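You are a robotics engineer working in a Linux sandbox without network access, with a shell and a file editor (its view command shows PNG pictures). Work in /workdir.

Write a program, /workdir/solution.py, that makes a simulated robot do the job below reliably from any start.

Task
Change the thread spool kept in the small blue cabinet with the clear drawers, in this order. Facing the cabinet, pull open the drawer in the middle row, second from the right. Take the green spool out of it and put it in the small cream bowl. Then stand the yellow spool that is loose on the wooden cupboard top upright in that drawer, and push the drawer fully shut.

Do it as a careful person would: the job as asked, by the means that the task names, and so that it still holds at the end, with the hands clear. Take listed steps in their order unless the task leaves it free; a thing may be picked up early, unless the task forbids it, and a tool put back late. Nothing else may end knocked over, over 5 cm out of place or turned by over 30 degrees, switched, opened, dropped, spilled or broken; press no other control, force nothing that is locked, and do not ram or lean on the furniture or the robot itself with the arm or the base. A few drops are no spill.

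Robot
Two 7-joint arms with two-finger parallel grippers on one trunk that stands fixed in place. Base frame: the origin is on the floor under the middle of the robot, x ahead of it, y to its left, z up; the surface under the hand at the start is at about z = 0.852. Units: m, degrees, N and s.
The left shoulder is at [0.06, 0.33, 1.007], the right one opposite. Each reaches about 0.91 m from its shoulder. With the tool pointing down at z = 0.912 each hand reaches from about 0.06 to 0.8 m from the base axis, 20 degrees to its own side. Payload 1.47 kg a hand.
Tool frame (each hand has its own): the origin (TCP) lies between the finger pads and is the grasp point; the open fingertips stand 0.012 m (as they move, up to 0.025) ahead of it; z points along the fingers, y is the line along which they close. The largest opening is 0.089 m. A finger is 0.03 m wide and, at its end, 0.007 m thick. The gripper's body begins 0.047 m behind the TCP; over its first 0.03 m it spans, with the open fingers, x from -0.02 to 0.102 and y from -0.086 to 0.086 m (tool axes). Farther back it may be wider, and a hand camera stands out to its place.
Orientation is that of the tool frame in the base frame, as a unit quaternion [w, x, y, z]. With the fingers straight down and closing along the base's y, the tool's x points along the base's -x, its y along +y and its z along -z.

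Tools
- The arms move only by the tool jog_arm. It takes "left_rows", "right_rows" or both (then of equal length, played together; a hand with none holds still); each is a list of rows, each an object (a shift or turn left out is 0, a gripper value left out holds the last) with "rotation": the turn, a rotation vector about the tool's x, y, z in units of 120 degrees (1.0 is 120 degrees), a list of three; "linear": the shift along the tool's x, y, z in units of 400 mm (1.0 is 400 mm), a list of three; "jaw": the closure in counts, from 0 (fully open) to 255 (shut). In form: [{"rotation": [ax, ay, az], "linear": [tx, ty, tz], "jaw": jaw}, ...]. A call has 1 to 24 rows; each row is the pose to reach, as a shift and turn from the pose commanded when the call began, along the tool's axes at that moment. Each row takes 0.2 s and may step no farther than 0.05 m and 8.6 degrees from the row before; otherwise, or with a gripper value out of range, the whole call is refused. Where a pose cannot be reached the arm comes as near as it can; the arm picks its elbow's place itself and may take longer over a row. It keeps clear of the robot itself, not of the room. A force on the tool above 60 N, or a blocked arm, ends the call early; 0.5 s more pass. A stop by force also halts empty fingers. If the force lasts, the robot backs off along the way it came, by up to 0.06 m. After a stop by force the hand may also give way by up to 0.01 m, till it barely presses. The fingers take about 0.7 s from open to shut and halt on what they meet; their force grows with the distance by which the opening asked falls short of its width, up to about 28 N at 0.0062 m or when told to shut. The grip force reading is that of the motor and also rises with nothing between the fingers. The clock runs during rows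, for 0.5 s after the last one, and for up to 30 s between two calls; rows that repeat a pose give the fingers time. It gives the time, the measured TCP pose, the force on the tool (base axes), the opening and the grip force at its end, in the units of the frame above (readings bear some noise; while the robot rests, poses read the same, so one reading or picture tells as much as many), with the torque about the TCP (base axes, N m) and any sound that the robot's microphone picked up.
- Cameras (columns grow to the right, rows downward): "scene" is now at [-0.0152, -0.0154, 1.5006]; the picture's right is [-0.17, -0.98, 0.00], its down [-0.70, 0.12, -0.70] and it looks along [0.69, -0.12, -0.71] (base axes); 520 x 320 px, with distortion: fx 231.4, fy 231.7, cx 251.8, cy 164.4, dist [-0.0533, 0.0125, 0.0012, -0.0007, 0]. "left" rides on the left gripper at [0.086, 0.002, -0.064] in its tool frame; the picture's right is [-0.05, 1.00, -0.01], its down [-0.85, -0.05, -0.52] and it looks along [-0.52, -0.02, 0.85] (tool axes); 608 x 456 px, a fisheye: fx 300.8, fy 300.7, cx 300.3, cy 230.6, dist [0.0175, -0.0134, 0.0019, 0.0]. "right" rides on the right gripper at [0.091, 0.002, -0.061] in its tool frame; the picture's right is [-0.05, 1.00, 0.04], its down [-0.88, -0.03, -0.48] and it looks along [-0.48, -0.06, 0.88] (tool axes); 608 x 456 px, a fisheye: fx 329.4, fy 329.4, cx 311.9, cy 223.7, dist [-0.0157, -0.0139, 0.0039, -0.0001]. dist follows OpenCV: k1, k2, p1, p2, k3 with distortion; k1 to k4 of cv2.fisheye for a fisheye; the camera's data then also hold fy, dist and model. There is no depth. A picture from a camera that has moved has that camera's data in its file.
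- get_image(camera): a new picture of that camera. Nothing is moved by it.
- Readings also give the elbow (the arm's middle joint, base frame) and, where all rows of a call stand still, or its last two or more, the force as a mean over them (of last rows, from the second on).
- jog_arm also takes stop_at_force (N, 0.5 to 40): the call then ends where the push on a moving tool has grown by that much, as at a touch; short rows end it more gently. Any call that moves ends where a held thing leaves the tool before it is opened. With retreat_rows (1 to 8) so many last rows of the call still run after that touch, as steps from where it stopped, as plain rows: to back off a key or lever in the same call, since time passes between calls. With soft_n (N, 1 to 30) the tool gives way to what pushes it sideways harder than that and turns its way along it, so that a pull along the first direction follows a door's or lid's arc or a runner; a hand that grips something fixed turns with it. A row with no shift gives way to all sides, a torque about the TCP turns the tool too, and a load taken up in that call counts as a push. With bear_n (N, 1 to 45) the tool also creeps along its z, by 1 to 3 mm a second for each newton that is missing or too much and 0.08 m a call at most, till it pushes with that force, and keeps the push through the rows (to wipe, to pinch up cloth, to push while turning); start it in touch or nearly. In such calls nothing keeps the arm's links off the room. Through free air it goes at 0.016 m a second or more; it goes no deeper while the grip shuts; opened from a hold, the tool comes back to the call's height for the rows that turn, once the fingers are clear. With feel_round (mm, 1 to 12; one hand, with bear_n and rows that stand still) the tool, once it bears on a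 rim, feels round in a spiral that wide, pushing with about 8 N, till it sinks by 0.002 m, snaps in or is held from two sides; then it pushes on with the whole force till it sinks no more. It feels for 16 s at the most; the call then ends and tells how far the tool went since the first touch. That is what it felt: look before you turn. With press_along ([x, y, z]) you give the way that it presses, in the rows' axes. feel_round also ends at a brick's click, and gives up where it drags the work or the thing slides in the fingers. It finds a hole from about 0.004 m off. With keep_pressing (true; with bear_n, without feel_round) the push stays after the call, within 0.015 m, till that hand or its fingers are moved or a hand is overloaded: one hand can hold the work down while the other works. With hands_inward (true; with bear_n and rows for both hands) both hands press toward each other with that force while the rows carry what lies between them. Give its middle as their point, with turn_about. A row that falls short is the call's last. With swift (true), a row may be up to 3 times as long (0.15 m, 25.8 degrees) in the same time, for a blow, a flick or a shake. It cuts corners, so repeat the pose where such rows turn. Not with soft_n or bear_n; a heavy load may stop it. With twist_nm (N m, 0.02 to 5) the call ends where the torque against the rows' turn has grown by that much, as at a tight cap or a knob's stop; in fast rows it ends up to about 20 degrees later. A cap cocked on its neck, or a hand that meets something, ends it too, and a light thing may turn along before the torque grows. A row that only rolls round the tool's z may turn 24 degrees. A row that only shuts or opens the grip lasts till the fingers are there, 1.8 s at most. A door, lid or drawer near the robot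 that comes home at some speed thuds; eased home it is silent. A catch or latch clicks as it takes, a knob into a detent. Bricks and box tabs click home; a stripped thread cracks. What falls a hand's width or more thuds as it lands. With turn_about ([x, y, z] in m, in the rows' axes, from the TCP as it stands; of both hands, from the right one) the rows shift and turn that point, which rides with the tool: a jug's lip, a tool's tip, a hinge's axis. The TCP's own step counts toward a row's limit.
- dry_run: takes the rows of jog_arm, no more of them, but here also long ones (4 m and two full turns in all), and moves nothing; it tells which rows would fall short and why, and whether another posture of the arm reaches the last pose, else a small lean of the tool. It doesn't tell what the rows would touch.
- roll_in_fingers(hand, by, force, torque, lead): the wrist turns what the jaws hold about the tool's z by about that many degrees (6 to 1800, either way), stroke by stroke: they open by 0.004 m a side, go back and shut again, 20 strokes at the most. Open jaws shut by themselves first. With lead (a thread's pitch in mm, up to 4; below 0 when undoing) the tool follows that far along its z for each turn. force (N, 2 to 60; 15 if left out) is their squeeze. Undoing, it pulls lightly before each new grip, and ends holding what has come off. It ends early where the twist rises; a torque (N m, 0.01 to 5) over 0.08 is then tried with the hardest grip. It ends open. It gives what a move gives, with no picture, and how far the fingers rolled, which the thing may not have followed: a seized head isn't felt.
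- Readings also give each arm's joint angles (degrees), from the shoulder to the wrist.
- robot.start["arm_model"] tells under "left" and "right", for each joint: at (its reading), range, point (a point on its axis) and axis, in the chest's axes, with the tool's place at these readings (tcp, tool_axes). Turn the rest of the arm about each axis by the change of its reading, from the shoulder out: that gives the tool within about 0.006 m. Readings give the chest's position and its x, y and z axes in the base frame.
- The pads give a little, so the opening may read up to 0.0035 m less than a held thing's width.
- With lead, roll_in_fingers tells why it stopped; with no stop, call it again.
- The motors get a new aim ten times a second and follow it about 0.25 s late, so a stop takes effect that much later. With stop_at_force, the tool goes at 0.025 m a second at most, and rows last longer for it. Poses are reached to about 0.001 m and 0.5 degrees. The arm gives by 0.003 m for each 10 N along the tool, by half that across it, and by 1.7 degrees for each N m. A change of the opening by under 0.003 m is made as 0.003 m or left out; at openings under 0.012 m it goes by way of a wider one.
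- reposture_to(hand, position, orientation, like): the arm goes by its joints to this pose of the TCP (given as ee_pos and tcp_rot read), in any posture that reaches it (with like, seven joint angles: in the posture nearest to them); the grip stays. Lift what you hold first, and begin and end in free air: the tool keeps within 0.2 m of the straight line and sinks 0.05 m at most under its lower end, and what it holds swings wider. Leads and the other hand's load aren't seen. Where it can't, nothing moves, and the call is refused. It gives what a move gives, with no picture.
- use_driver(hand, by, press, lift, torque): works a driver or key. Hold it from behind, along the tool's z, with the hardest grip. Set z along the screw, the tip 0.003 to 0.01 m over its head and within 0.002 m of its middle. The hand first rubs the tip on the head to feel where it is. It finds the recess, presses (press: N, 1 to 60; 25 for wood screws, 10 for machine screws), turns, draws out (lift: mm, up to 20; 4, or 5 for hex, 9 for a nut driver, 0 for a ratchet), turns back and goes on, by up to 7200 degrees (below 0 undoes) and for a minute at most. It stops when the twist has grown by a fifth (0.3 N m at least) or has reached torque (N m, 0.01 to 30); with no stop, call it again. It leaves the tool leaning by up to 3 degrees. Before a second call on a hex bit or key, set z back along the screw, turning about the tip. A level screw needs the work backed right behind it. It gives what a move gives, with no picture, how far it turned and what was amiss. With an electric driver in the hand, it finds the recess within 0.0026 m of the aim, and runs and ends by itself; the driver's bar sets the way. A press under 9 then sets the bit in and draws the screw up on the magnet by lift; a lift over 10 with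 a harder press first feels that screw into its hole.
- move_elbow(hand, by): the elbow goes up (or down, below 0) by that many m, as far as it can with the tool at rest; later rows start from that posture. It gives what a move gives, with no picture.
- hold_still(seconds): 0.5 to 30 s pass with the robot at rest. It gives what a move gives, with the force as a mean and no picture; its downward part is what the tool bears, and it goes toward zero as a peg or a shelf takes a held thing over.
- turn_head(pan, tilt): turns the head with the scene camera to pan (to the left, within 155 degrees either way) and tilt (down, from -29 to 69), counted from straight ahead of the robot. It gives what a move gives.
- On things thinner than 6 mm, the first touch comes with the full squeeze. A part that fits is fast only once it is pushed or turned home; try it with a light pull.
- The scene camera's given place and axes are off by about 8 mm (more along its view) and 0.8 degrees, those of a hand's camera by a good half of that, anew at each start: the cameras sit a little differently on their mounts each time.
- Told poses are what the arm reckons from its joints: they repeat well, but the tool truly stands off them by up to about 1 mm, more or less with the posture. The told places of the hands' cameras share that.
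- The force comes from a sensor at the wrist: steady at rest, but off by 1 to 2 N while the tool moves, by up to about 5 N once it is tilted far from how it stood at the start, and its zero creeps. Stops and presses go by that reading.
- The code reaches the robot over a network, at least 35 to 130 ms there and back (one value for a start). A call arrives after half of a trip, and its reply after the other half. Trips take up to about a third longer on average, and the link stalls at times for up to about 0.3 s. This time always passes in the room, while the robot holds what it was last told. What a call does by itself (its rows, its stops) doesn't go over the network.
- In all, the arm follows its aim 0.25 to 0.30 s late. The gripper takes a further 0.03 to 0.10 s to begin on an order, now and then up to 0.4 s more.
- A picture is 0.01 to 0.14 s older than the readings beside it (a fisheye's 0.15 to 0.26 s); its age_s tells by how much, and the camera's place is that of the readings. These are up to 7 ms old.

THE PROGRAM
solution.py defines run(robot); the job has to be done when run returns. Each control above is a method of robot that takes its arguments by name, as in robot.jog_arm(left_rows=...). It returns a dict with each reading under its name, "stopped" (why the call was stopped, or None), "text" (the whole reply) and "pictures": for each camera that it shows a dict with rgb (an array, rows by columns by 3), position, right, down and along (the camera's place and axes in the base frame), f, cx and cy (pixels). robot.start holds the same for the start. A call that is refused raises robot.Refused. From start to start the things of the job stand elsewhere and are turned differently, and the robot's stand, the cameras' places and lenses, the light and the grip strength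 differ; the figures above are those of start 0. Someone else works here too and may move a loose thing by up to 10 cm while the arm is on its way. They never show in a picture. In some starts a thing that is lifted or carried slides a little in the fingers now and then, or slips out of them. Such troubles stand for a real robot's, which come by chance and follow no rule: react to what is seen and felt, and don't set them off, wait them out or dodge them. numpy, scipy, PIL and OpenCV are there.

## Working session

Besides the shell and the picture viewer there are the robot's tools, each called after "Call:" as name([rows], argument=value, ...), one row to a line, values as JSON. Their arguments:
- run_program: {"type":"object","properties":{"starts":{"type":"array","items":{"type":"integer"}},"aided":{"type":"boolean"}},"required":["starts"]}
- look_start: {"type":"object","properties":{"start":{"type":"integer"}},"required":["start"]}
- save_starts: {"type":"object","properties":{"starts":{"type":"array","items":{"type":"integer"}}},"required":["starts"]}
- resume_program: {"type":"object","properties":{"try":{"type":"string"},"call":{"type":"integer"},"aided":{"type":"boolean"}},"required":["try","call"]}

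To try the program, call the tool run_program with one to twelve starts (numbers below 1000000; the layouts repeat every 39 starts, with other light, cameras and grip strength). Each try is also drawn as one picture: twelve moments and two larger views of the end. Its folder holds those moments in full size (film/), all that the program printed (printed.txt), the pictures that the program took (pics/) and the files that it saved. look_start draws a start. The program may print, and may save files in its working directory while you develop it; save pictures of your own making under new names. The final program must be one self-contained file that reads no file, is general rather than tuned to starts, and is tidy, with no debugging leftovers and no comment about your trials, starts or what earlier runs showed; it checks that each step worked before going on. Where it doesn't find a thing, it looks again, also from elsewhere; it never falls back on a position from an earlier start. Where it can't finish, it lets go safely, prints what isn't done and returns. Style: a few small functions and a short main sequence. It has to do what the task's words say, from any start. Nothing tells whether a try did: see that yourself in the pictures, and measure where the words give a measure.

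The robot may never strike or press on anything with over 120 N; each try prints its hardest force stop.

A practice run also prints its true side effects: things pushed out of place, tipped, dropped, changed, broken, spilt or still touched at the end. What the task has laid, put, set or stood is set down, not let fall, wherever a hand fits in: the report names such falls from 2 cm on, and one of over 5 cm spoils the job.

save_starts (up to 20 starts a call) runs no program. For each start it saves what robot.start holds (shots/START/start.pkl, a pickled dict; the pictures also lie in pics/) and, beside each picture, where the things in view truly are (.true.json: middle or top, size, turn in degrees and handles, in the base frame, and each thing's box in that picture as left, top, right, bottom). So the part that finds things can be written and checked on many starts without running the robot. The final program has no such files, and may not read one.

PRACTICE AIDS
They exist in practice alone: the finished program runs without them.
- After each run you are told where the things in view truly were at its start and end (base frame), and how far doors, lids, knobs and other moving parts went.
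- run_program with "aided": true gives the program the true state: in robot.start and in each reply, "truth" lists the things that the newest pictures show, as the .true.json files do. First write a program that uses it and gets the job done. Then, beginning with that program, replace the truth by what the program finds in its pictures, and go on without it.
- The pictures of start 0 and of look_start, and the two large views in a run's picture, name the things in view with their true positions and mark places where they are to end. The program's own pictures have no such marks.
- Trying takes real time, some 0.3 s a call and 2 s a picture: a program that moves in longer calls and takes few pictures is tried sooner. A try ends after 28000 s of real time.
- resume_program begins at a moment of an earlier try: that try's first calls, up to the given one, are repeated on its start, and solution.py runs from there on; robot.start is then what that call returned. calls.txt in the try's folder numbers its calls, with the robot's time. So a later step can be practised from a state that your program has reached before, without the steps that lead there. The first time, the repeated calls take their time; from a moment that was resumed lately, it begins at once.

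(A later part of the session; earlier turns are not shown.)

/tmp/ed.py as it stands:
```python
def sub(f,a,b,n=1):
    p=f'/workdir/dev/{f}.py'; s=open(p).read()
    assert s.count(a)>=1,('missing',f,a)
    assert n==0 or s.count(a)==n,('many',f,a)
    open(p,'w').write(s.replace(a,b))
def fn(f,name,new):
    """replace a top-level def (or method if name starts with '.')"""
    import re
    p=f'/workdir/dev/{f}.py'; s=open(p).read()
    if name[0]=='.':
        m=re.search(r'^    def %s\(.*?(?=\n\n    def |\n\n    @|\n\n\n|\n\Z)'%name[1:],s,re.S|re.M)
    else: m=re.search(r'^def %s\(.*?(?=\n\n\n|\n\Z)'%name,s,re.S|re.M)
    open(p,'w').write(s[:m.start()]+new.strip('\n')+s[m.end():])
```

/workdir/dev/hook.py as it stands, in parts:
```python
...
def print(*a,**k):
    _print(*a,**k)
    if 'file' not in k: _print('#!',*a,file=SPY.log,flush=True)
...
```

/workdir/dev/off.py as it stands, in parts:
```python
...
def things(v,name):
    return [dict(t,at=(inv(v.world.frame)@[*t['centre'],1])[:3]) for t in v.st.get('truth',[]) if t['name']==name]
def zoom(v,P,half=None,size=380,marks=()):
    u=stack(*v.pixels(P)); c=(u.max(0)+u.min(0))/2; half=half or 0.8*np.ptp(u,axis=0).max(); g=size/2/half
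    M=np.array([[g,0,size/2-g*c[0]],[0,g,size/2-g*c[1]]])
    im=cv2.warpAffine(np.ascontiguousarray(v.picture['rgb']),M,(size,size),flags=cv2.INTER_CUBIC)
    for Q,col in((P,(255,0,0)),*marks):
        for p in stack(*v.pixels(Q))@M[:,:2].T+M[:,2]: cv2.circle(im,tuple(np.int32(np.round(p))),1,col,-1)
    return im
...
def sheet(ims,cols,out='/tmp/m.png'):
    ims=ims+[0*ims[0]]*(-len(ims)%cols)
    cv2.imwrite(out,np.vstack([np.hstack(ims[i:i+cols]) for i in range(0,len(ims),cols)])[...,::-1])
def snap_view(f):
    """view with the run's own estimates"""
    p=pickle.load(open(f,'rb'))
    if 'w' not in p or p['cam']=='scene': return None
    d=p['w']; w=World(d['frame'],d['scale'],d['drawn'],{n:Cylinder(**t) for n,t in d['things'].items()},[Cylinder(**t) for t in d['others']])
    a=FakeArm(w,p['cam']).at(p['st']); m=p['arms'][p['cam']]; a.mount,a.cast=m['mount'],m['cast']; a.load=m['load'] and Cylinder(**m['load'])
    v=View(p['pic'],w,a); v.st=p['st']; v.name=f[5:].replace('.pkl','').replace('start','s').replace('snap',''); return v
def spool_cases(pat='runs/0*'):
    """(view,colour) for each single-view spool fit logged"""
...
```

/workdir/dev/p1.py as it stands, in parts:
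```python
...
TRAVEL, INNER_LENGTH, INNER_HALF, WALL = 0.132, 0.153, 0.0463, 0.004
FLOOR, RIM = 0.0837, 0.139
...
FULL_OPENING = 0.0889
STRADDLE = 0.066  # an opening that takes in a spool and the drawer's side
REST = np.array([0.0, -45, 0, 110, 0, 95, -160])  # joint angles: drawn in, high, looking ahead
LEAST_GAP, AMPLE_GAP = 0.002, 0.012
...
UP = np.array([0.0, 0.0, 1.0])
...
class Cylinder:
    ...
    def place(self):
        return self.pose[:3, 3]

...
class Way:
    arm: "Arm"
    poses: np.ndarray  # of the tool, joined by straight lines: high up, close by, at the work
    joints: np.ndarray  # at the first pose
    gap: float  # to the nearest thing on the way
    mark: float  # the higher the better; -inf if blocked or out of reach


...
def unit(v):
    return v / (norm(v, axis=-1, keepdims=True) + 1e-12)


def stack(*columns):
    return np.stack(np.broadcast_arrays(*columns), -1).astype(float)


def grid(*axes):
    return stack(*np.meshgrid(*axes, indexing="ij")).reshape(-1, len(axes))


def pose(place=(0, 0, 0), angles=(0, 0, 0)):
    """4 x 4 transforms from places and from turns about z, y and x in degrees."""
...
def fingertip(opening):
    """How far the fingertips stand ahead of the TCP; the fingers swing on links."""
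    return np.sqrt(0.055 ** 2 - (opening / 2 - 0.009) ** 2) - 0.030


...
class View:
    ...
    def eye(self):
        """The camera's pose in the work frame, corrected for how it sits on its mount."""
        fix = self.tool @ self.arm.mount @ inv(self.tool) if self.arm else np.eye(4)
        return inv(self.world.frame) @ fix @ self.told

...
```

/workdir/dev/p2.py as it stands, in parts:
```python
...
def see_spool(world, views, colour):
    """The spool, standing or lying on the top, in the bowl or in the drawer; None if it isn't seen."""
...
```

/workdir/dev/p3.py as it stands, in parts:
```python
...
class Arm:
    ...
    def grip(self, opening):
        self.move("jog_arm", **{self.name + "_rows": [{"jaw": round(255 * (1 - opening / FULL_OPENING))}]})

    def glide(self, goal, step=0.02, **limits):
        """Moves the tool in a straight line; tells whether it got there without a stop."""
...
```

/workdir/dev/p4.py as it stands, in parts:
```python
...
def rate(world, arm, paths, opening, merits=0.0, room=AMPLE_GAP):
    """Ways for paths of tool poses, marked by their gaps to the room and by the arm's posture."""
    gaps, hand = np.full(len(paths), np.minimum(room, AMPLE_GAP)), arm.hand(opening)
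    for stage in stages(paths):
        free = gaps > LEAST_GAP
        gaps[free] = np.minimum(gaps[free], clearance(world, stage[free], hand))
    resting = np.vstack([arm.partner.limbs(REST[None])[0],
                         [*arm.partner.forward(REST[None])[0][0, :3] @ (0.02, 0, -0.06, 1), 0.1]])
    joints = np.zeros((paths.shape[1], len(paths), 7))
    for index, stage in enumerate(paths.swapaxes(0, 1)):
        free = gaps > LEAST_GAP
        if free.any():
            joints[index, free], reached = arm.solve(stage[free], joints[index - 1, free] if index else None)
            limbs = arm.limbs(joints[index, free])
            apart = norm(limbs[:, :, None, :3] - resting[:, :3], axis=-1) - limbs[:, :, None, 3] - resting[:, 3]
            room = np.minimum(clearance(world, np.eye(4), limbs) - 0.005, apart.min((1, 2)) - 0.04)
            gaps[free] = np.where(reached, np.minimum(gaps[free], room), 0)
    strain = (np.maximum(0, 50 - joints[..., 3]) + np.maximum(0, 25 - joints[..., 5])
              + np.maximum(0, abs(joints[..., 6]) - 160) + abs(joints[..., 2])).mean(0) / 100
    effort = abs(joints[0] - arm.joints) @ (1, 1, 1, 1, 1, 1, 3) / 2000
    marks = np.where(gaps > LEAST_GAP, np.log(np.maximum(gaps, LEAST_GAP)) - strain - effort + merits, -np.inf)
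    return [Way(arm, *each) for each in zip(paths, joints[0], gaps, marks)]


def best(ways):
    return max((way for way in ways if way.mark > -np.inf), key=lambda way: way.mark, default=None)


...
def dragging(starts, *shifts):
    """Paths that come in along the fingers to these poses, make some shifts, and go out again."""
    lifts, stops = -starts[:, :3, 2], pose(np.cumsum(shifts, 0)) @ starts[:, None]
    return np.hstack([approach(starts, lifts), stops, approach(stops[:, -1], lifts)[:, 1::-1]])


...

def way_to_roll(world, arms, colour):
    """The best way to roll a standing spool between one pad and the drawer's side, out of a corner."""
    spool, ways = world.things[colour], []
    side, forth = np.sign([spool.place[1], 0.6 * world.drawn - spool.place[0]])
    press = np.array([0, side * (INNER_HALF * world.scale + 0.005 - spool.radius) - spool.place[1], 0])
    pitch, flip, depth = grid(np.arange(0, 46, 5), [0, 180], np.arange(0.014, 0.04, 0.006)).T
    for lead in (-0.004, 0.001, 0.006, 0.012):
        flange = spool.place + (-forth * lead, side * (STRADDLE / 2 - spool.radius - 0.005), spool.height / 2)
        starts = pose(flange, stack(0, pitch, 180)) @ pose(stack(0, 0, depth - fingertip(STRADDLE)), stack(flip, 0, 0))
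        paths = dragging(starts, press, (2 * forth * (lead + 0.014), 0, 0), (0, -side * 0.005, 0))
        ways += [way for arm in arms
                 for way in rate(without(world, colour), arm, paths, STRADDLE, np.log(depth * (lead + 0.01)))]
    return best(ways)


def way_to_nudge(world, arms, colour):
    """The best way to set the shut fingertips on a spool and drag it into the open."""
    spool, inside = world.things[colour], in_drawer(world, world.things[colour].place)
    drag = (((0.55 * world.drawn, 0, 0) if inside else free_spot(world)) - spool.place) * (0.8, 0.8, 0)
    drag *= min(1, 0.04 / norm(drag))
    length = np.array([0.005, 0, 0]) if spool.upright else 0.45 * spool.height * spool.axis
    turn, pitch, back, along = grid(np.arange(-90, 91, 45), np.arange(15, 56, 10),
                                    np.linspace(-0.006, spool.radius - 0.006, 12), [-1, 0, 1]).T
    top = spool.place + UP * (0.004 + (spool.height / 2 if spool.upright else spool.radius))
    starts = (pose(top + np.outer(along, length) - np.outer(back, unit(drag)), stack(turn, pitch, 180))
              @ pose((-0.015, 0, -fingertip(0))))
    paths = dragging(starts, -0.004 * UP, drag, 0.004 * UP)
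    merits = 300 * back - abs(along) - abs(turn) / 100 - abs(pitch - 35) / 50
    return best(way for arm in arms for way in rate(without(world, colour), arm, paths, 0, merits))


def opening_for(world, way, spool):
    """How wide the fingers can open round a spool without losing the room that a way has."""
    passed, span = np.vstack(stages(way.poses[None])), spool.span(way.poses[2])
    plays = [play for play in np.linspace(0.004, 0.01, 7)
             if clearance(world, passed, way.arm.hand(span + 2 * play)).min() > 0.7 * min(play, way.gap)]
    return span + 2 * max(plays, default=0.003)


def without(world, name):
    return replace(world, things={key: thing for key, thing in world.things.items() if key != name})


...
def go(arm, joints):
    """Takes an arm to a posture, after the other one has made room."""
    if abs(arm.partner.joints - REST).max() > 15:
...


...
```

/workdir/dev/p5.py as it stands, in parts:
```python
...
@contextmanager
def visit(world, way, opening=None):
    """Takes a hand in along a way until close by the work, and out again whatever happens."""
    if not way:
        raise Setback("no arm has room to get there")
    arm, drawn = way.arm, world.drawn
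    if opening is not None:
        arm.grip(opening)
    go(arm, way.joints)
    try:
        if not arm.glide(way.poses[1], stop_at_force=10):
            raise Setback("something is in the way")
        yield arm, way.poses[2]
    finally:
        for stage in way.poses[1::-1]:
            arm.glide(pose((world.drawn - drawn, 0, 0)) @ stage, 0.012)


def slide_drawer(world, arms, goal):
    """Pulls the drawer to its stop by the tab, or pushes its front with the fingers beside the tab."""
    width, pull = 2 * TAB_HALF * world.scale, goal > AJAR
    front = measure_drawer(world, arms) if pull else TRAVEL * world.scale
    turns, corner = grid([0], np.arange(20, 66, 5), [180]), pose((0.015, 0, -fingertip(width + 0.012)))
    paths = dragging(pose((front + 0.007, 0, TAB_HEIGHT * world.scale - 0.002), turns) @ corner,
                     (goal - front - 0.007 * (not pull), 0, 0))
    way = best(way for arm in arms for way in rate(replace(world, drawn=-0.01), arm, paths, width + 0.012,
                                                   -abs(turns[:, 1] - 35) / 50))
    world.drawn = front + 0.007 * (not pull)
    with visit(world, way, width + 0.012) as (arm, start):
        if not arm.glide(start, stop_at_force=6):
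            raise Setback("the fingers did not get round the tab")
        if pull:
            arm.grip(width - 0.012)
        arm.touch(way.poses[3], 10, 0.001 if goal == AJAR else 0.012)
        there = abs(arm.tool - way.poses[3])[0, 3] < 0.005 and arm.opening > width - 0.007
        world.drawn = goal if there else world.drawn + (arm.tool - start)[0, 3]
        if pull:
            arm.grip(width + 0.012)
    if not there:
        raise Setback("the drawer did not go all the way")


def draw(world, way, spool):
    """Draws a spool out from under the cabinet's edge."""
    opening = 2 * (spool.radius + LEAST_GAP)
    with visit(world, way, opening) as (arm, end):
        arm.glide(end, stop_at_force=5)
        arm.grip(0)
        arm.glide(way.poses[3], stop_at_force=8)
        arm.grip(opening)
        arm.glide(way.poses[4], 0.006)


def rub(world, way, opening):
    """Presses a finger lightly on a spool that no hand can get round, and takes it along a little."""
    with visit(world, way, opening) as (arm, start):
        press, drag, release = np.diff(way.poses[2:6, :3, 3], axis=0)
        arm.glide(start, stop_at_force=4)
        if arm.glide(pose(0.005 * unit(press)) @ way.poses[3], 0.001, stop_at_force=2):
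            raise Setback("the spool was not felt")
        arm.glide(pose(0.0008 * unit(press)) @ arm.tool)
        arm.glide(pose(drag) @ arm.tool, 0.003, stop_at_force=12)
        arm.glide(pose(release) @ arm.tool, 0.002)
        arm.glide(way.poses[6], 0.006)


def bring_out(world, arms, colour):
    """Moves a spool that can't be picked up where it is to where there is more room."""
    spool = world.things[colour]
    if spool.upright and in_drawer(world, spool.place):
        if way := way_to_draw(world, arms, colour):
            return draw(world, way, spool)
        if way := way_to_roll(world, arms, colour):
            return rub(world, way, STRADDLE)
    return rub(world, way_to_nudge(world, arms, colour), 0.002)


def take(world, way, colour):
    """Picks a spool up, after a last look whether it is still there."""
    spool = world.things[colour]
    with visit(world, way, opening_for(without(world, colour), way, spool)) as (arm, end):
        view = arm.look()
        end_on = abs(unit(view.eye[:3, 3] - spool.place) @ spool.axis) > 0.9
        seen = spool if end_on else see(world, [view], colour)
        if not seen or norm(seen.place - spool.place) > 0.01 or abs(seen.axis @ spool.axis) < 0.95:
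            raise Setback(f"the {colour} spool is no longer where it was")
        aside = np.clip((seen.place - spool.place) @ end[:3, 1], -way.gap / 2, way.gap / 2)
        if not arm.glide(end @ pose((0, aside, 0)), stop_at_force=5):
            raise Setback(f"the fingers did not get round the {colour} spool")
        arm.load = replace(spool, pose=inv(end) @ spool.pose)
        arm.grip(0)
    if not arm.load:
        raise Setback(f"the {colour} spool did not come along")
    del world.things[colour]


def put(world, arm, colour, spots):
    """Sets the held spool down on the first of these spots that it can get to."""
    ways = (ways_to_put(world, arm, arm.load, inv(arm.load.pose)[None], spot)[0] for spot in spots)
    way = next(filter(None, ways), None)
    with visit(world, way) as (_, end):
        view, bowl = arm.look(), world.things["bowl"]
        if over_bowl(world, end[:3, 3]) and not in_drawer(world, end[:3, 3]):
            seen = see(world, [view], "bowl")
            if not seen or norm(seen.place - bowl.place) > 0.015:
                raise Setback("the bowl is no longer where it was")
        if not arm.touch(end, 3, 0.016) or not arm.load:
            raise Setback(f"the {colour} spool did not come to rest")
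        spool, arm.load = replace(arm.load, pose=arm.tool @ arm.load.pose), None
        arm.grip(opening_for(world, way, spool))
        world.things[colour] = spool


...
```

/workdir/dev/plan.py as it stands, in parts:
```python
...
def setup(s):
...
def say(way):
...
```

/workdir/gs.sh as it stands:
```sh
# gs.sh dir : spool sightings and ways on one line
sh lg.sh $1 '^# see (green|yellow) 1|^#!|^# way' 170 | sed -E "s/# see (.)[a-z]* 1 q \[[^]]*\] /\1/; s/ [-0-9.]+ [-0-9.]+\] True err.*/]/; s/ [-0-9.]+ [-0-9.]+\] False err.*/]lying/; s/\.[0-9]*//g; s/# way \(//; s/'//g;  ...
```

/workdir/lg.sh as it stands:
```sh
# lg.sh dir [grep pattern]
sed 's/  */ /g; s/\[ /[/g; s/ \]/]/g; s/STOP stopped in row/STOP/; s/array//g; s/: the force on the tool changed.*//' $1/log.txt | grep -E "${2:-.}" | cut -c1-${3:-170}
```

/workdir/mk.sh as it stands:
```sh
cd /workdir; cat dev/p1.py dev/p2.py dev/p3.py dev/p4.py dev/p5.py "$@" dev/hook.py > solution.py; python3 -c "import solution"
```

```bash
cd /workdir && cat > /tmp/e2.py <<'EOF'
exec(open('/tmp/ed.py').read())
sub('p1','STRADDLE = 0.066  # an opening that takes in a spool and the drawer\'s side\n','')
sub('p1','''    arm: "Arm"
''','''    arm: "Arm"
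    opening: float
''')
sub('p4','Way(arm, *each)','Way(arm, opening, *each)')
fn('p4','way_to_roll','''
def way_to_roll(world, arms, colour):
    """The best way to roll a standing spool between one pad and the drawer's side, out of a corner."""
    spool, ways = world.things[colour], []
    side, forth = np.sign([spool.place[1], 0.6 * world.drawn - spool.place[0]])
    play = INNER_HALF * world.scale - abs(spool.place[1]) - spool.radius + 0.005
    opening = 2 * spool.radius + play + WALL + 0.006  # the other finger passes outside the drawer
    pitch, flip, depth = grid(np.arange(-5, 46, 5), [0, 180], np.arange(0.01, 0.04, 0.005)).T
    for lead in (-0.006, 0, 0.006, 0.012):
        flange = spool.place + (-forth * lead, side * (opening / 2 - spool.radius - 0.005), spool.height / 2)
        starts = pose(flange, stack(0, pitch, 180)) @ pose(stack(0, 0, depth - fingertip(opening)), stack(flip, 0, 0))
        paths = dragging(starts, (0, side * play, 0), (2 * forth * (lead + 0.014), 0, 0), (0, -side * 0.005, 0))
        ways += [way for arm in arms
                 for way in rate(without(world, colour), arm, paths, opening, np.log(depth * (lead + 0.01)))]
    return best(ways)
''')
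sub('p5','def visit(world, way, opening=None):','def visit(world, way):')
sub('p5','''    if opening is not None:
        arm.grip(opening)
    go(''','''    if not arm.load:
        arm.grip(way.opening)
    go(''')
sub('p5','with visit(world, way, width + 0.012) as','with visit(world, way) as')
sub('p5','''        if pull:
            arm.grip(width + 0.012)''','''        if pull:
            arm.grip(way.opening)''')
fn('p5','draw','''
def draw(world, way):
    """Draws a spool out from under the cabinet's edge."""
    with visit(world, way) as (arm, end):
        arm.glide(end, stop_at_force=5)
        arm.grip(0)
        arm.glide(way.poses[3], stop_at_force=8)
        arm.grip(way.opening)
        arm.glide(way.poses[4], 0.006)
''')
sub('p5','def rub(world, way, opening):','def rub(world, way):')
sub('p5','with visit(world, way, opening) as (arm, start):','with visit(world, way) as (arm, start):')
sub('p5','draw(world, way, spool)','draw(world, way)')
sub('p5','rub(world, way, STRADDLE)','rub(world, way)')
sub('p5','way_to_nudge(world, arms, colour), 0.002)','way_to_nudge(world, arms, colour))')
sub('p4','arm, paths, 0, merits))','arm, paths, 0.001, merits))')
sub('p5','with visit(world, way, opening_for(without(world, colour), way, spool)) as','with visit(world, replace(way, opening=opening_for(without(world, colour), way, spool))) as')
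EOF
python3 /tmp/e2.py && sh mk.sh && cat > /tmp/g4.py <<'EOF'
exec(open('/workdir/dev/plan.py').read())
for s in (11,-30,5):
  for x,y in ((8,26),(12,30),(16,26),(16,30),(24,30),(32,30),(112,14),(112,30)):
    w,arms,now=setup(abs(s)); k=w.scale; r,h=.0157*k,.047*k
    w.things['green']=sp=Cylinder(pose((x/1000*k,np.sign(s)*y/1000*k,FLOOR*k+h/2)),r,h); t0=time.time()
    way=way_to_roll(w,arms,'green')
    print(s,x,y,say(way),way and (np.round((inv(way.poses[2])@[*sp.place+h/2*UP,1])[:3]*1000-[0,0,1000*fingertip(way.opening)])),'%.1f'%(time.time()-t0))
EOF
python3 /tmp/g4.py
```

```text
11 8 26 NONE None 0.2
11 12 30 NONE None 0.2
11 16 26 l y0 p20 ax gap2.9 m-16.1 [-6.  5. -8.] 0.2
11 16 30 l y0 p20 ax gap2.9 m-16.1 [-6.  3. -8.] 0.3
11 24 30 l y0 p20 ax gap3.9 m-14.9 [  0.   3. -10.] 0.3
11 32 30 l y0 p10 ax gap3.9 m-14.2 [ -0.   3. -20.] 0.4
11 112 14 l y0 p0 up gap4.6 m-14.3 [  6.  10. -35.] 0.3
11 112 30 l y0 p0 up gap4.6 m-14.4 [  6.   3. -35.] 0.3
-30 8 26 NONE None 0.2
-30 12 30 NONE None 0.2
-30 16 26 l y0 p20 ax gap4.3 m-15.6 [-6. -5. -8.] 0.2
-30 16 30 l y0 p20 ax gap4.3 m-15.6 [-6. -3. -8.] 0.3
-30 24 30 l y0 p20 ax gap4.4 m-14.3 [  0.  -3. -15.] 0.3
-30 32 30 l y0 p20 ax gap6.1 m-13.5 [  6.  -3. -17.] 0.4
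-30 112 14 l y0 p0 up gap6.0 m-14.0 [  6. -11. -35.] 0.3
-30 112 30 l y0 p0 up gap6.0 m-14.0 [  6.  -3. -35.] 0.3
5 8 26 NONE None 0.2
5 12 30 NONE None 0.2
5 16 26 l y0 p20 ax gap3.4 m-15.9 [-6.  5. -8.] 0.3
5 16 30 l y0 p20 ax gap3.4 m-15.9 [-6.  3. -8.] 0.3
5 24 30 l y0 p20 ax gap4.6 m-14.7 [  0.   3. -10.] 0.3
5 32 30 l y0 p20 ax gap4.2 m-13.9 [  6.   3. -17.] 0.4
5 112 14 l y0 p0 up gap5.0 m-14.2 [  6.  10. -35.] 0.3
5 112 30 l y0 p0 up gap5.0 m-14.2 [  6.   3. -35.] 0.3
```

Call:
run_program(starts=[5,30,38,24], aided=true)

```text
start 5: the program ran to its end; ended at 263 s after 158 calls; force stops 0; side effects: none; picture: runs/024_start5/film.png
truly, at the start (base frame, m): middle third trimmings cabinet drawer middle [0.655, 0.179, 0.858], slid to 0.0 (shut 0.0, open 0.12); small bowl middle [0.54, -0.052, 0.79], turned 89.0 degrees; thread spool middle [0.548, -0.296, 0.789], turned 68.0 degrees; dial middle [0.516, -0.203, 0.814], turned to 0.0 degrees (shut 0.0, open 355.0); button middle [0.6, 0.285, 0.91], turned -86.0 degrees; drying timer middle [0.516, -0.203, 0.785], turned -86.0 degrees; water bottle cap middle [0.659, -0.311, 0.941], turned -86.0 degrees; button middle [0.64, 0.202, 0.91], turned 12.0 degrees; button middle [0.633, 0.157, 0.91], turned -105.0 degrees; top second trimmings cabinet drawer middle [0.647, 0.277, 0.923], slid to 0.0 (shut 0.0, open 0.12); button middle [0.592, 0.382, 0.91], turned -86.0 degrees; top third trimmings cabinet drawer middle [0.655, 0.179, 0.923], slid to 0.0 (shut 0.0, open 0.12); button middle [0.654, 0.255, 0.91], turned 79.0 degrees; button middle [0.613, 0.07, 0.91], turned -65.0 degrees; button middle [0.644, 0.101, 0.91], turned 10.0 degrees; button middle [0.668, 0.162, 0.91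], turned -57.0 degrees
truly, at the end (base frame, m): middle third trimmings cabinet drawer middle [0.655, 0.179, 0.858], slid to -0.0 (shut 0.0, open 0.12); thread spool middle [0.539, -0.053, 0.796], turned -142.0 degrees; small bowl middle [0.54, -0.052, 0.79], turned 89.0 degrees; thread spool middle [0.631, 0.178, 0.865], turned 111.0 degrees; button middle [0.592, 0.382, 0.91], turned -86.0 degrees; button middle [0.6, 0.285, 0.91], turned -86.0 degrees
truly, parts that move: middle third trimmings cabinet drawer slides from 0 (shut) to 120 (open) mm: 0 at the start, 0 to 119.9 on the way, -0 at the end; dial turns from 0 (shut) to 355 (open) degrees: 0 at the start, 0 to 0 on the way, 0 at the end; top second trimmings cabinet drawer slides from 0 (shut) to 120 (open) mm: 0 at the start, 0 to 0 on the way, 0 at the end; top third trimmings cabinet drawer slides from 0 (shut) to 120 (open) mm: 0 at the start, 0 to 0 on the way, 0 at the end; top left trimmings cabinet drawer slides from 0 (shut) to 120 (open) mm: 0 at the start, 0 to 0 on the way, 0 at the end; middle left trimmings cabinet drawer slides from 0 (shut) to 120 (open) mm: 0 at the start, 0 to 0 on the way, 0 at the end; top right trimmings cabinet drawer slides from 0 (shut) to 120 (open) mm: 0 at the start, 0 to 0 on the way, 0 at the end; middle right trimmings cabinet drawer slides from 0 (shut) to 120 (open) mm: 0 at the start, 0 to 0 on the way, 0 at the end
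The spool is changed and the drawer is shut.
cpu 29 calls 158

start 30: the program ran to its end; ended at 300 s after 172 calls; force stops 0; side effects: none; picture: runs/024_start30/film.png
truly, at the start (base frame, m): middle third trimmings cabinet drawer middle [0.689, 0.178, 0.921], slid to 0.0 (shut 0.0, open 0.128); thread spool middle [0.634, 0.145, 0.929], turned -83.0 degrees; small bowl middle [0.65, -0.07, 0.85], turned -82.0 degrees; thread spool middle [0.443, -0.347, 0.848], turned 136.0 degrees; button middle [0.633, 0.291, 0.977], turned -87.0 degrees; button middle [0.646, 0.142, 0.977], turned -100.0 degrees; button middle [0.661, 0.052, 0.977], turned -92.0 degrees; button middle [0.648, 0.103, 0.977], turned -45.0 degrees; button middle [0.681, 0.202, 0.977], turned -48.0 degrees; button middle [0.675, 0.281, 0.977], turned -47.0 degrees; top third trimmings cabinet drawer middle [0.689, 0.178, 0.99], slid to 0.0 (shut 0.0, open 0.128); button middle [0.627, 0.396, 0.977], turned 93.0 degrees; top second trimmings cabinet drawer middle [0.683, 0.282, 0.99], slid to 0.0 (shut 0.0, open 0.128); top right trimmings cabinet drawer middle [0.695, 0.073, 0.99], slid to 0.0 (shut 0.0, open 0.128); button middle [0.667, 0.064, 0.908], turned -79.0 degrees; water bottle cap middle [0.682, -0.345, 1.021], turned -87.0 degrees
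truly, at the end (base frame, m): middle third trimmings cabinet drawer middle [0.689, 0.178, 0.921], slid to -0.0 (shut 0.0, open 0.128); thread spool middle [0.652, -0.07, 0.856], turned -86.0 degrees; small bowl middle [0.65, -0.07, 0.85], turned -82.0 degrees; thread spool middle [0.659, 0.175, 0.929], turned -175.0 degrees; button middle [0.627, 0.396, 0.977], turned 93.0 degrees; button middle [0.633, 0.291, 0.977], turned -87.0 degrees; water bottle cap middle [0.682, -0.345, 1.021], turned -87.0 degrees; dial middle [0.54, -0.36, 0.874], turned to 0.0 degrees (shut 0.0, open 355.0); top left trimmings cabinet drawer middle [0.677, 0.386, 0.99], slid to 0.0 (shut 0.0, open 0.128)
truly, parts that move: middle third trimmings cabinet drawer slides from 0 (shut) to 128 (open) mm: 0 at the start, 0 to 127.8 on the way, -0 at the end; top third trimmings cabinet drawer slides from 0 (shut) to 128 (open) mm: 0 at the start, 0 to 0 on the way, 0 at the end; top second trimmings cabinet drawer slides from 0 (shut) to 128 (open) mm: 0 at the start, 0 to 0 on the way, 0 at the end; top right trimmings cabinet drawer slides from 0 (shut) to 128 (open) mm: 0 at the start, 0 to 0 on the way, 0 at the end; top left trimmings cabinet drawer slides from 0 (shut) to 128 (open) mm: 0 at the start, 0 to 0 on the way, 0 at the end; dial turns from 0 (shut) to 355 (open) degrees: 0 at the start, 0 to 0 on the way, 0 at the end; middle right trimmings cabinet drawer slides from 0 (shut) to 128 (open) mm: 0 at the start, 0 to 0 on the way, 0 at the end; spotlight switch rocker turns from -7 (shut) to 7 (open) degrees: 7 at the start, 7 to 7 on the way, 7 at the end
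The spool is changed and the drawer is shut.
cpu 31 calls 172

start 38: the program ran to its end; ended at 264 s after 152 calls; force stops 0; side effects: none; picture: runs/024_start38/film.png
truly, at the start (base frame, m): middle third trimmings cabinet drawer middle [0.629, 0.241, 0.942], slid to 0.0251 (shut 0.0, open 0.131); thread spool middle [0.57, 0.26, 0.949], turned -3.0 degrees; small bowl middle [0.43, 0.251, 0.868], turned -103.0 degrees; thread spool middle [0.421, 0.108, 0.866], turned 17.0 degrees; middle third trimmings cabinet drawer inside top [0.631, 0.241, 0.927], turned -84.0 degrees; button middle [0.592, 0.357, 1.0], turned -84.0 degrees; button middle [0.581, 0.464, 1.0], turned -84.0 degrees; button middle [0.61, 0.271, 1.0], turned -119.0 degrees; button middle [0.62, 0.325, 1.0], turned -13.0 degrees; top second trimmings cabinet drawer middle [0.643, 0.35, 1.013], slid to 0.0 (shut 0.0, open 0.131); top left trimmings cabinet drawer middle [0.633, 0.457, 1.013], slid to 0.0 (shut 0.0, open 0.131); button middle [0.624, 0.456, 1.0], turned -44.0 degrees; button middle [0.623, 0.107, 1.0], turned 103.0 degrees; top third trimmings cabinet drawer middle [0.654, 0.243, 1.013], slid to 0.0 (shut 0.0, open 0.131); button middle [0.639, 0.217, 1.0], turned -62.0 degrees; dial middle [0.511, -0.182, 0.894], turned to 0.0 degrees (shut 0.0, open 355.0)
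truly, at the end (base frame, m): middle third trimmings cabinet drawer middle [0.654, 0.243, 0.942], slid to -0.0 (shut 0.0, open 0.131); thread spool middle [0.431, 0.251, 0.873], turned 27.0 degrees; small bowl middle [0.43, 0.251, 0.868], turned -103.0 degrees; thread spool middle [0.633, 0.241, 0.949], turned 60.0 degrees; middle third trimmings cabinet drawer inside top [0.656, 0.243, 0.927], turned -84.0 degrees; button middle [0.592, 0.357, 1.0], turned -84.0 degrees; button middle [0.581, 0.464, 1.0], turned -84.0 degrees; button middle [0.61, 0.271, 1.0], turned -119.0 degrees; button middle [0.62, 0.325, 1.0], turned -13.0 degrees; top second trimmings cabinet drawer middle [0.643, 0.35, 1.013], slid to 0.0 (shut 0.0, open 0.131); water bottle cap middle [0.669, -0.293, 1.047], turned -84.0 degrees; top left trimmings cabinet drawer middle [0.633, 0.457, 1.013], slid to 0.0 (shut 0.0, open 0.131); top third trimmings cabinet drawer middle [0.654, 0.243, 1.013], slid to 0.0 (shut 0.0, open 0.131); button middle [0.639, 0.217, 1.0], turned -62.0 degrees; button middle [0.664, 0.271, 1.0], turned 28.0 degrees; dial middle [0.511, -0.182, 0.894], turned to 0.0 degrees (shut 0.0, open 355.0)
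truly, parts that move: middle third trimmings cabinet drawer slides from 0 (shut) to 131 (open) mm: 25.1 at the start, -0 to 131.1 on the way, -0 at the end; top second trimmings cabinet drawer slides from 0 (shut) to 131 (open) mm: 0 at the start, 0 to 0 on the way, 0 at the end; top left trimmings cabinet drawer slides from 0 (shut) to 131 (open) mm: 0 at the start, 0 to 0 on the way, 0 at the end; top third trimmings cabinet drawer slides from 0 (shut) to 131 (open) mm: 0 at the start, 0 to 0 on the way, 0 at the end; dial turns from 0 (shut) to 355 (open) degrees: 0 at the start, 0 to 0 on the way, 0 at the end; top right trimmings cabinet drawer slides from 0 (shut) to 131 (open) mm: 0 at the start, 0 to 0 on the way, 0 at the end; spotlight switch rocker turns from -7 (shut) to 7 (open) degrees: 7 at the start, 7 to 7 on the way, 7 at the end; middle right trimmings cabinet drawer slides from 0 (shut) to 131 (open) mm: 0 at the start, 0 to 0 on the way, 0 at the end
The spool is changed and the drawer is shut.
cpu 29 calls 152

start 24: the program ran to its end; ended at 287 s after 160 calls; force stops 0; side effects: none; picture: runs/024_start24/film.png
truly, at the start (base frame, m): middle third trimmings cabinet drawer middle [0.576, 0.63, 0.858], slid to 0.0 (shut 0.0, open 0.119); small bowl middle [0.38, 0.547, 0.791], turned -154.0 degrees; thread spool middle [0.608, 0.421, 0.79], turned 2.0 degrees; middle third trimmings cabinet drawer inside top [0.578, 0.631, 0.844], turned -51.0 degrees; button middle [0.558, 0.6, 0.911], turned -45.0 degrees; button middle [0.488, 0.696, 0.911], turned -61.0 degrees; button middle [0.523, 0.672, 0.911], turned 34.0 degrees; top third trimmings cabinet drawer middle [0.576, 0.63, 0.923], slid to 0.0 (shut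 0.0, open 0.119); top second trimmings cabinet drawer middle [0.516, 0.706, 0.923], slid to 0.0 (shut 0.0, open 0.119); button middle [0.612, 0.544, 0.911], turned 18.0 degrees; button middle [0.63, 0.524, 0.911], turned -27.0 degrees; button middle [0.411, 0.762, 0.911], turned -51.0 degrees; top right trimmings cabinet drawer middle [0.637, 0.554, 0.923], slid to 0.0 (shut 0.0, open 0.119); top left trimmings cabinet drawer middle [0.455, 0.782, 0.923], slid to 0.0 (shut 0.0, open 0.119); button middle [0.448, 0.777, 0.911], turned -11.0 degrees; button middle [0.594, 0.551, 0.846], turned 97.0 degrees
truly, at the end (base frame, m): middle third trimmings cabinet drawer middle [0.576, 0.63, 0.858], slid to -0.0 (shut 0.0, open 0.119); thread spool middle [0.38, 0.546, 0.796], turned -65.0 degrees; small bowl middle [0.38, 0.547, 0.791], turned -154.0 degrees; thread spool middle [0.562, 0.616, 0.865], turned 41.0 degrees
truly, parts that move: middle third trimmings cabinet drawer slides from 0 (shut) to 119 (open) mm: 0 at the start, 0 to 119.4 on the way, -0 at the end; top third trimmings cabinet drawer slides from 0 (shut) to 119 (open) mm: 0 at the start, 0 to 0 on the way, 0 at the end; top second trimmings cabinet drawer slides from 0 (shut) to 119 (open) mm: 0 at the start, 0 to 0 on the way, 0 at the end; top right trimmings cabinet drawer slides from 0 (shut) to 119 (open) mm: 0 at the start, 0 to 0 on the way, 0 at the end; top left trimmings cabinet drawer slides from 0 (shut) to 119 (open) mm: 0 at the start, 0 to 0 on the way, 0 at the end; dial turns from 0 (shut) to 355 (open) degrees: 0 at the start, 0 to 0 on the way, 0 at the end; spotlight switch rocker turns from -7 (shut) to 7 (open) degrees: 7 at the start, 7 to 7 on the way, 7 at the end;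 middle right trimmings cabinet drawer slides from 0 (shut) to 119 (open) mm: 0 at the start, 0 to 0 on the way, 0 at the end
The spool is changed and the drawer is shut.
cpu 26 calls 160
```

```bash
cd /workdir && for s in 5 30 38 24; do sh gs.sh runs/024_start$s; done; sh lg.sh runs/024_start30 | awk '/# way/{n++} n==2' | cut -c1-120
```

```text
L 0, 35 gap 7|g[34 -24 96]|g[35 -25 97]|L 0, 20 gap 6|g[63 -29 97]|L 0, 10 gap 6|g[77 -28 97]|L 90, 10 gap 2|g[77 -29 97]|L 76, 10 gap 12|g[63 222 30]|y[70 465 21]|R -30, 10 gap 12|y[70 465 21]|R 12, 10 gap 11|y[72 -1 97]|R 0, 35 gap 5|The spool is changed and the drawer is shut|cpu 29 calls 158|
L 0, 35 gap 6|gNone None|g[105 29 102]|g[107 28 102]|L 0, 0 gap 6|g[97 29 102]|L 0, 0 gap 4|g[76 29 103]|L -75, 30 gap 2|g[77 26 103]|L 20, 30 gap 12|g[-24 244 33]|y[193 508 23]|R -30, 10 gap 12|y[193 508 23]|R 19, 10 gap 12|y[75 -0 103]|L 0, 35 gap 6|The spool is changed and the drawer is shut|cpu 31 calls 172|
L 0, 35 gap 12|g[110 -24 104]|g[108 -25 104]|L 0, 0 gap 5|g[99 -29 104]|L 0, 0 gap 5|g[78 -29 104]|L 75, 30 gap 3|g[78 -30 105]|L 11, 30 gap 12|g[145 -28 32]|y[165 112 21]|L 0, 10 gap 12|y[166 112 22]|L 45, 10 gap 12|y[78 0 104]|L 0, 35 gap 6|The spool is changed and the drawer is shut|cpu 29 calls 152|
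L 0, 35 gap 7|g[24 25 96]|g[25 26 96]|L 0, 20 gap 3|g[39 27 96]|L 0, 25 gap 5|g[66 27 97]|L -75, 50 gap 3|g[66 27 96]|L -67, 50 gap 6|g[135 -59 30]|y[35 181 20]|L 0, 10 gap 4|y[36 182 20]|L 39, 10 gap 12|y[72 0 96]|L 0, 30 gap 5|The spool is changed and the drawer is shut|cpu 26 calls 160|
# way ('left', ([0, 0]), 'gap 6.2 mark -14.0')
62 95.9 jog l j127 [115.5 27.4 226.4] [0 15] F [0.3 -0.3 0.1] op 44.4 q[26 -10 0 118 -8 59 -146] 
63 97.0 rep l [130.7 31.9 214.] [0 0] F [0.1 -0.4 -0.1] op 44.4 dq 1 
64 99.7 jog l 10 [101.3 32.1 173.9] [0 0] F [-0.3 -0.3 0.2] op 44.4 q[25 3 -1 107 0 69 -153] 
65 102.7 jog l 4 [101.3 32.3 113.] [0 0] F [0.2 -0.2 0.1] op 44.4 q[24 5 -1 115 0 59 -154] 
66 104.6 jog l 2 [100.1 36.2 114.5] [0 0] F [0.2 -1.4 -0.1] op 44.4 q[25 6 -1 114 0 59 -152] STOP 7 (left hand)
67 105.5 jog l [101.4 36.6 114.2] [0 0] F [0.3 -2.5 0.1] op 44.8 q[25 5 -1 114 0 59 -152] 
68 107.3 jog l 12 [84.8 36.5 114.1] [0 0] F [0.2 -3.1 0.2] op 44.8 q[24 8 -1 111 0 60 -153] 
69 108.5 jog l [84.9 31.7 114.5] [0 0] F [0.2 -0.1 -0.2] op 44.4 q[24 8 -1 111 0 60 -154] 
70 111.1 jog l [84.7 33.9 173.5] [0 0] F [0.4 -0.4 -0.3] op 44.4 q[24 6 -1 104 0 70 -154] 
71 112.1 jog l [101. 32.1 173.4] [0 0] F [0.1 -0.1 0.1] op 44.4 q[24 3 0 107 0 69 -153] 
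72 113.7 jog l [131.9 32.2 213.8] [0 0] F [0.4 -0.6 -0.3] op 44.4 q[25 -3 0 108 0 74 -151] 
73 114.8 rep l [136.5 30. 253.4] [0 5] F [0.7 -0.3 -0.5] op 44.4 dq 0 
74 117.2 rep l [13.8 237.2 247.3] [1 19] F [-0. -0.3 0.] op 44.4 dq 2 
75 119.0 rep l [11.7 240.3 188.7] [0 15] F [-0. -0.2 0.] op 44.4 dq 2 
77 SNAP 16 left
# see bowl 1 q 270 [-25.5 244.6 23. 59.5 46.1] True err [1.7 1.6 -0.9 -0. -3.9] 0
78 121.2 rep l [14.4 238.3 247.5] [1 19] F [0.1 0.5 -0.3] op 44.4 dq 0 
79 123.9 rep l [116.1 27.3 227.1] [0 15] F [0.2 -0.2 0.1] op 44.4 dq 0 
81 SNAP 17 left
# see green 1 q [20 27 38 38 51 25 24 24] [97. 29.2 102.7 14.8 45.] True err [1.2 0.9 -0.2 -0.7 -2.] 0
```

```bash
cd /workdir && export OMP_NUM_THREADS=1 OPENBLAS_NUM_THREADS=1; grep -h "see green 1" runs/024_start30/log.txt runs/024_start38/log.txt| cut -c1-150; cat > /tmp/v1.py <<'EOF'
exec(open('/workdir/dev/off.py').read())
ims=[]
for d in ('runs/024_start30','runs/024_start38','runs/016_start30'):
  for f,c in spool_cases(d)[:3]:
    v=snap_view(f); T=[t for t in things(v,'thread spool') if .08<t['at'][2]<.13]
    if T: ims.append(zoom(v,T[0]['at'][None]+np.zeros((2,3)),half=110,size=360))
sheet(ims,3,'/tmp/m.png')
EOF
python3 /tmp/v1.py
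```

```text
# see green 1 q [21 15 16 15 20 11 11 11] None None
# see green 1 q [34 39 28 41 60 56 54 54] [105.4  29.9 102.4  14.9  44.4] True err [ 0.6  2.1 -0.5 -0.6 -2.6] 0
# see green 1 q [20 23 32 32 34 19 19 19] [107.   28.9 102.9  14.2  45.3] True err [ 2.2  1.1 -0.1 -1.3 -1.7] 0
# see green 1 q [20 27 38 38 51 25 24 24] [ 97.   29.2 102.7  14.8  45. ] True err [ 1.2  0.9 -0.2 -0.7 -2. ] 0
# see green 1 q [35 41 66 66 78 45 58 58] [ 76.   29.2 103.6  15.6  46.8] True err [ 1.2  0.9  0.7  0.1 -0.2] 0
# see green 1 q [34 44 33 26 85 64 64 64] [ 77.3  26.5 103.7  14.8  46.9] True err [ 2.5 -1.9  0.7 -0.7 -0.1] 0
# see green 1 q [74 45 51 51  2  4  3  3] [-24.5 244.8  33.1  14.7  45.9] True err [ 4.7  1.7  3.2 -0.8 -1.1] 0
# see green 1 q [27 20 20 23 31 19 19 22] [110.2 -24.2 104.9  14.8  44.7] True err [ 1.2  1.4  1.6 -1.2  0.7] 0
# see green 1 q [25 21 33 33 40 21 15 21] [108.8 -25.1 104.6  15.7  44.2] True err [-0.2  0.6  1.4 -0.3  0.2] 0
# see green 1 q [28 29 43 43 56 22 21 26] [ 99.6 -29.5 104.5  15.5  44. ] True err [ 0.1  1.3  1.3 -0.5  0. ] 0
# see green 1 q [36 45 60 60 75 41 52 52] [ 78.2 -29.8 104.8  16.4  44.6] True err [-0.3  1.   1.6  0.4  0.6] 0
# see green 1 q [33 34 24 43 86 72 59 72] [ 78.1 -30.1 105.1  16.1  45.1] True err [-0.3  0.7  1.8  0.1  1.1] 0
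# see green 1 q [81 40 55 55  2  3  2  3] [145.6 -28.5  32.4  15.   43.7] True err [ 3.8  1.2  5.2 -1.  -0.3] 0
```

View /tmp/m.png

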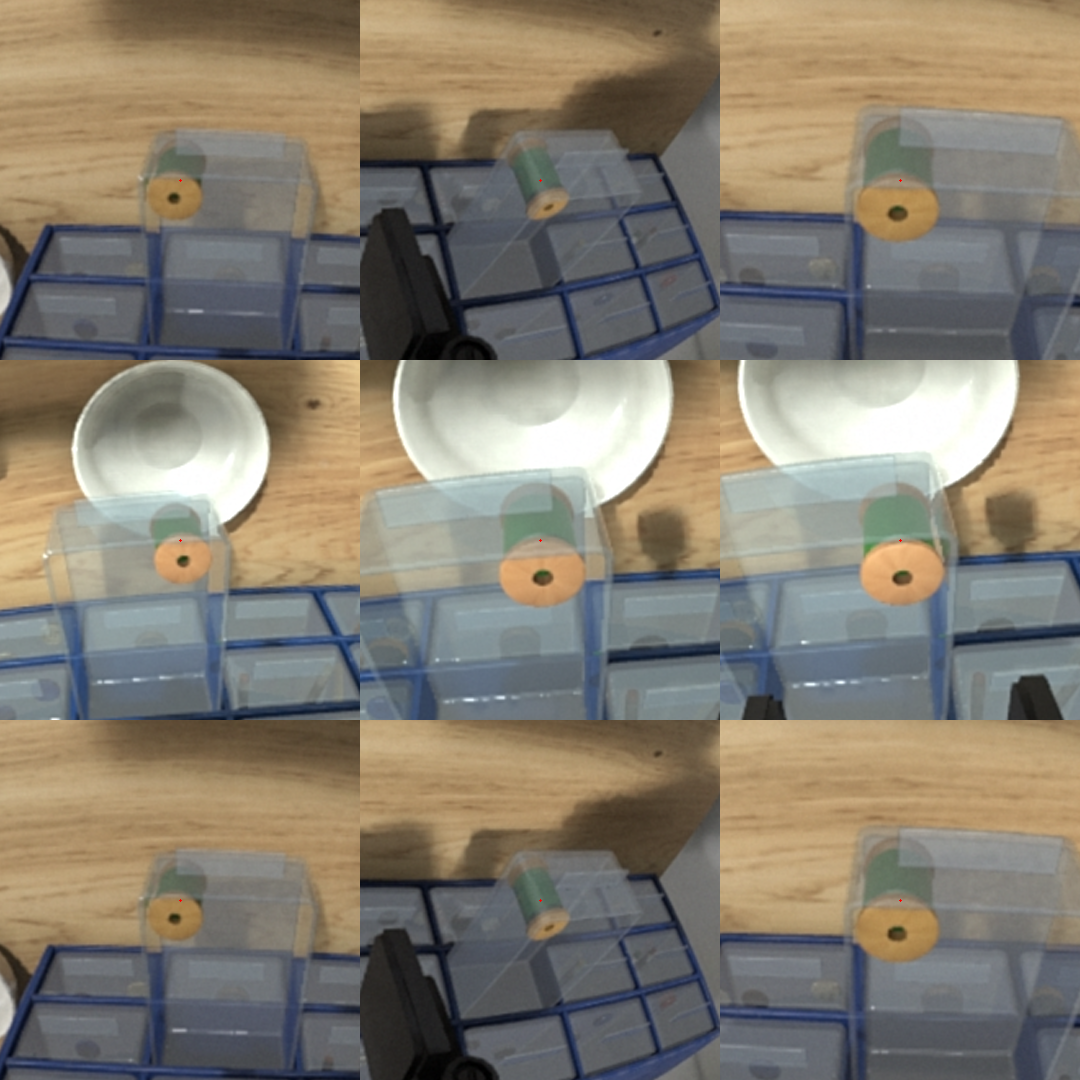

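```bash
cd /workdir && export OMP_NUM_THREADS=1 OPENBLAS_NUM_THREADS=1; cat > /tmp/c7.py <<'EOF'
import sys
from multiprocessing import Pool
exec(open('/workdir/dev/off.py').read())
SRC=''.join(open(f'/workdir/dev/p{p}.py').read() for p in '12')
C=[x for pat in('runs/01[5-8]*','runs/02[4-9]*','runs/0[3-9]*') for x in spool_cases(pat) if x[1]==sys.argv[1]]
def one(x):
    v=snap_view(x[0]); r=see_spool(v.world,[v],x[1]); T=things(v,'thread spool'); q=v.world.q*100
    if not r: return ('none',v.name,q)
    t=min(T,key=lambda t:norm(t['at']-r.place),default=None)
    if not t or norm((t['at']-r.place)[:2])>.007 or r.upright!=(t['tilt']<45 or t['tilt']>135): return ('bad',v.name,q)
    d=t['at']-v.eye[:3,3]; u=unit(d*[1,1,0]); e=r.place-t['at']; q=np.sort(q)
    return ('ok',v.name,[e@u*1000,np.cross(u,e)[2]*1000,1000*(r.radius-t['size'][0]/2),1000*(r.height-t['size'][2]),q[-1],q[-1]-q[-2]],t['at'][2]>.06)
exec(open('/tmp/var.py').read())
for name,subs in V.items():
    s=SRC
    for a,b in subs: assert a in s,a; s=s.replace(a,b)
    exec(s)
    with Pool(2) as p: R=p.map(one,C)
    np.set_printoptions(precision=1)
    E=np.array([r[2] for r in R if r[0]=='ok' and (r[3] or sys.argv[1]=='yellow')]); print('==',name,len(E),'mean',E.mean(0),'std',E.std(0),'\n  lowq',np.int32(np.sort(E[:,4])[:8]),'lowmargin',np.int32(np.sort(E[:,5])[:8]))
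    for r in R:
        if r[0]!='ok': print('  ',r[0],r[1],np.int32(r[2]))
EOF
cat > /tmp/var.py <<'EOF'
G='np.tanh(np.maximum(np.minimum(-warm, light), 0) / 0.15)'
V={'base':[],'.07':[(G,G.replace('0.15','0.07'))],
'.07 odd4':[(G,G.replace('0.15','0.07')),('1.5 * odd','4 * odd')],
'soft':[(G,'np.tanh(np.maximum(np.minimum(0.25*light-warm, light-0.25*warm), 0) / 0.1)'),('1.5 * odd','4 * odd')]}
EOF
time python3 /tmp/c7.py green
```

```text
== base 138 mean [ 0.1 -0.6  0.3  0.6 71.9 14.3] std [ 1.2  0.5  0.6  1.3 14.3  7. ] 
  lowq [31 32 33 34 34 34 35 36] lowmargin [0 0 0 0 1 1 1 1]
   none 016_s30/13_left [22 17 17 17 22 12 13 12]
   none 024_s30/13_left [21 15 16 15 20 11 11 11]
== .07 138 mean [ 0.1 -0.6  0.5  1.  76.  14.6] std [ 1.3  0.6  0.7  1.4 10.2  6.6] 
  lowq [39 47 52 52 54 54 55 55] lowmargin [0 0 1 1 2 2 2 3]
   bad 017_s15/14_left [35 36 54 54 49 32 32 32]
   bad 024_s30/13_left [38 30 30 30 37 21 20 20]
== .07 odd4 140 mean [ 0.1 -0.6  0.4  0.8 73.6 16.5] std [ 1.3  0.6  0.6  1.4 10.3  8.3] 
  lowq [37 38 47 52 52 53 54 54] lowmargin [0 1 2 2 3 3 4 4]
== soft 137 mean [-0.3 -0.5  0.5  1.9 72.8 14.8] std [1.1 0.6 0.5 1.2 9.9 7.9] 
  lowq [43 43 44 50 52 53 53 53] lowmargin [0 0 0 0 0 0 1 1]
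real	3m29.187s
user	6m33.426s
sys	0m13.592s
```

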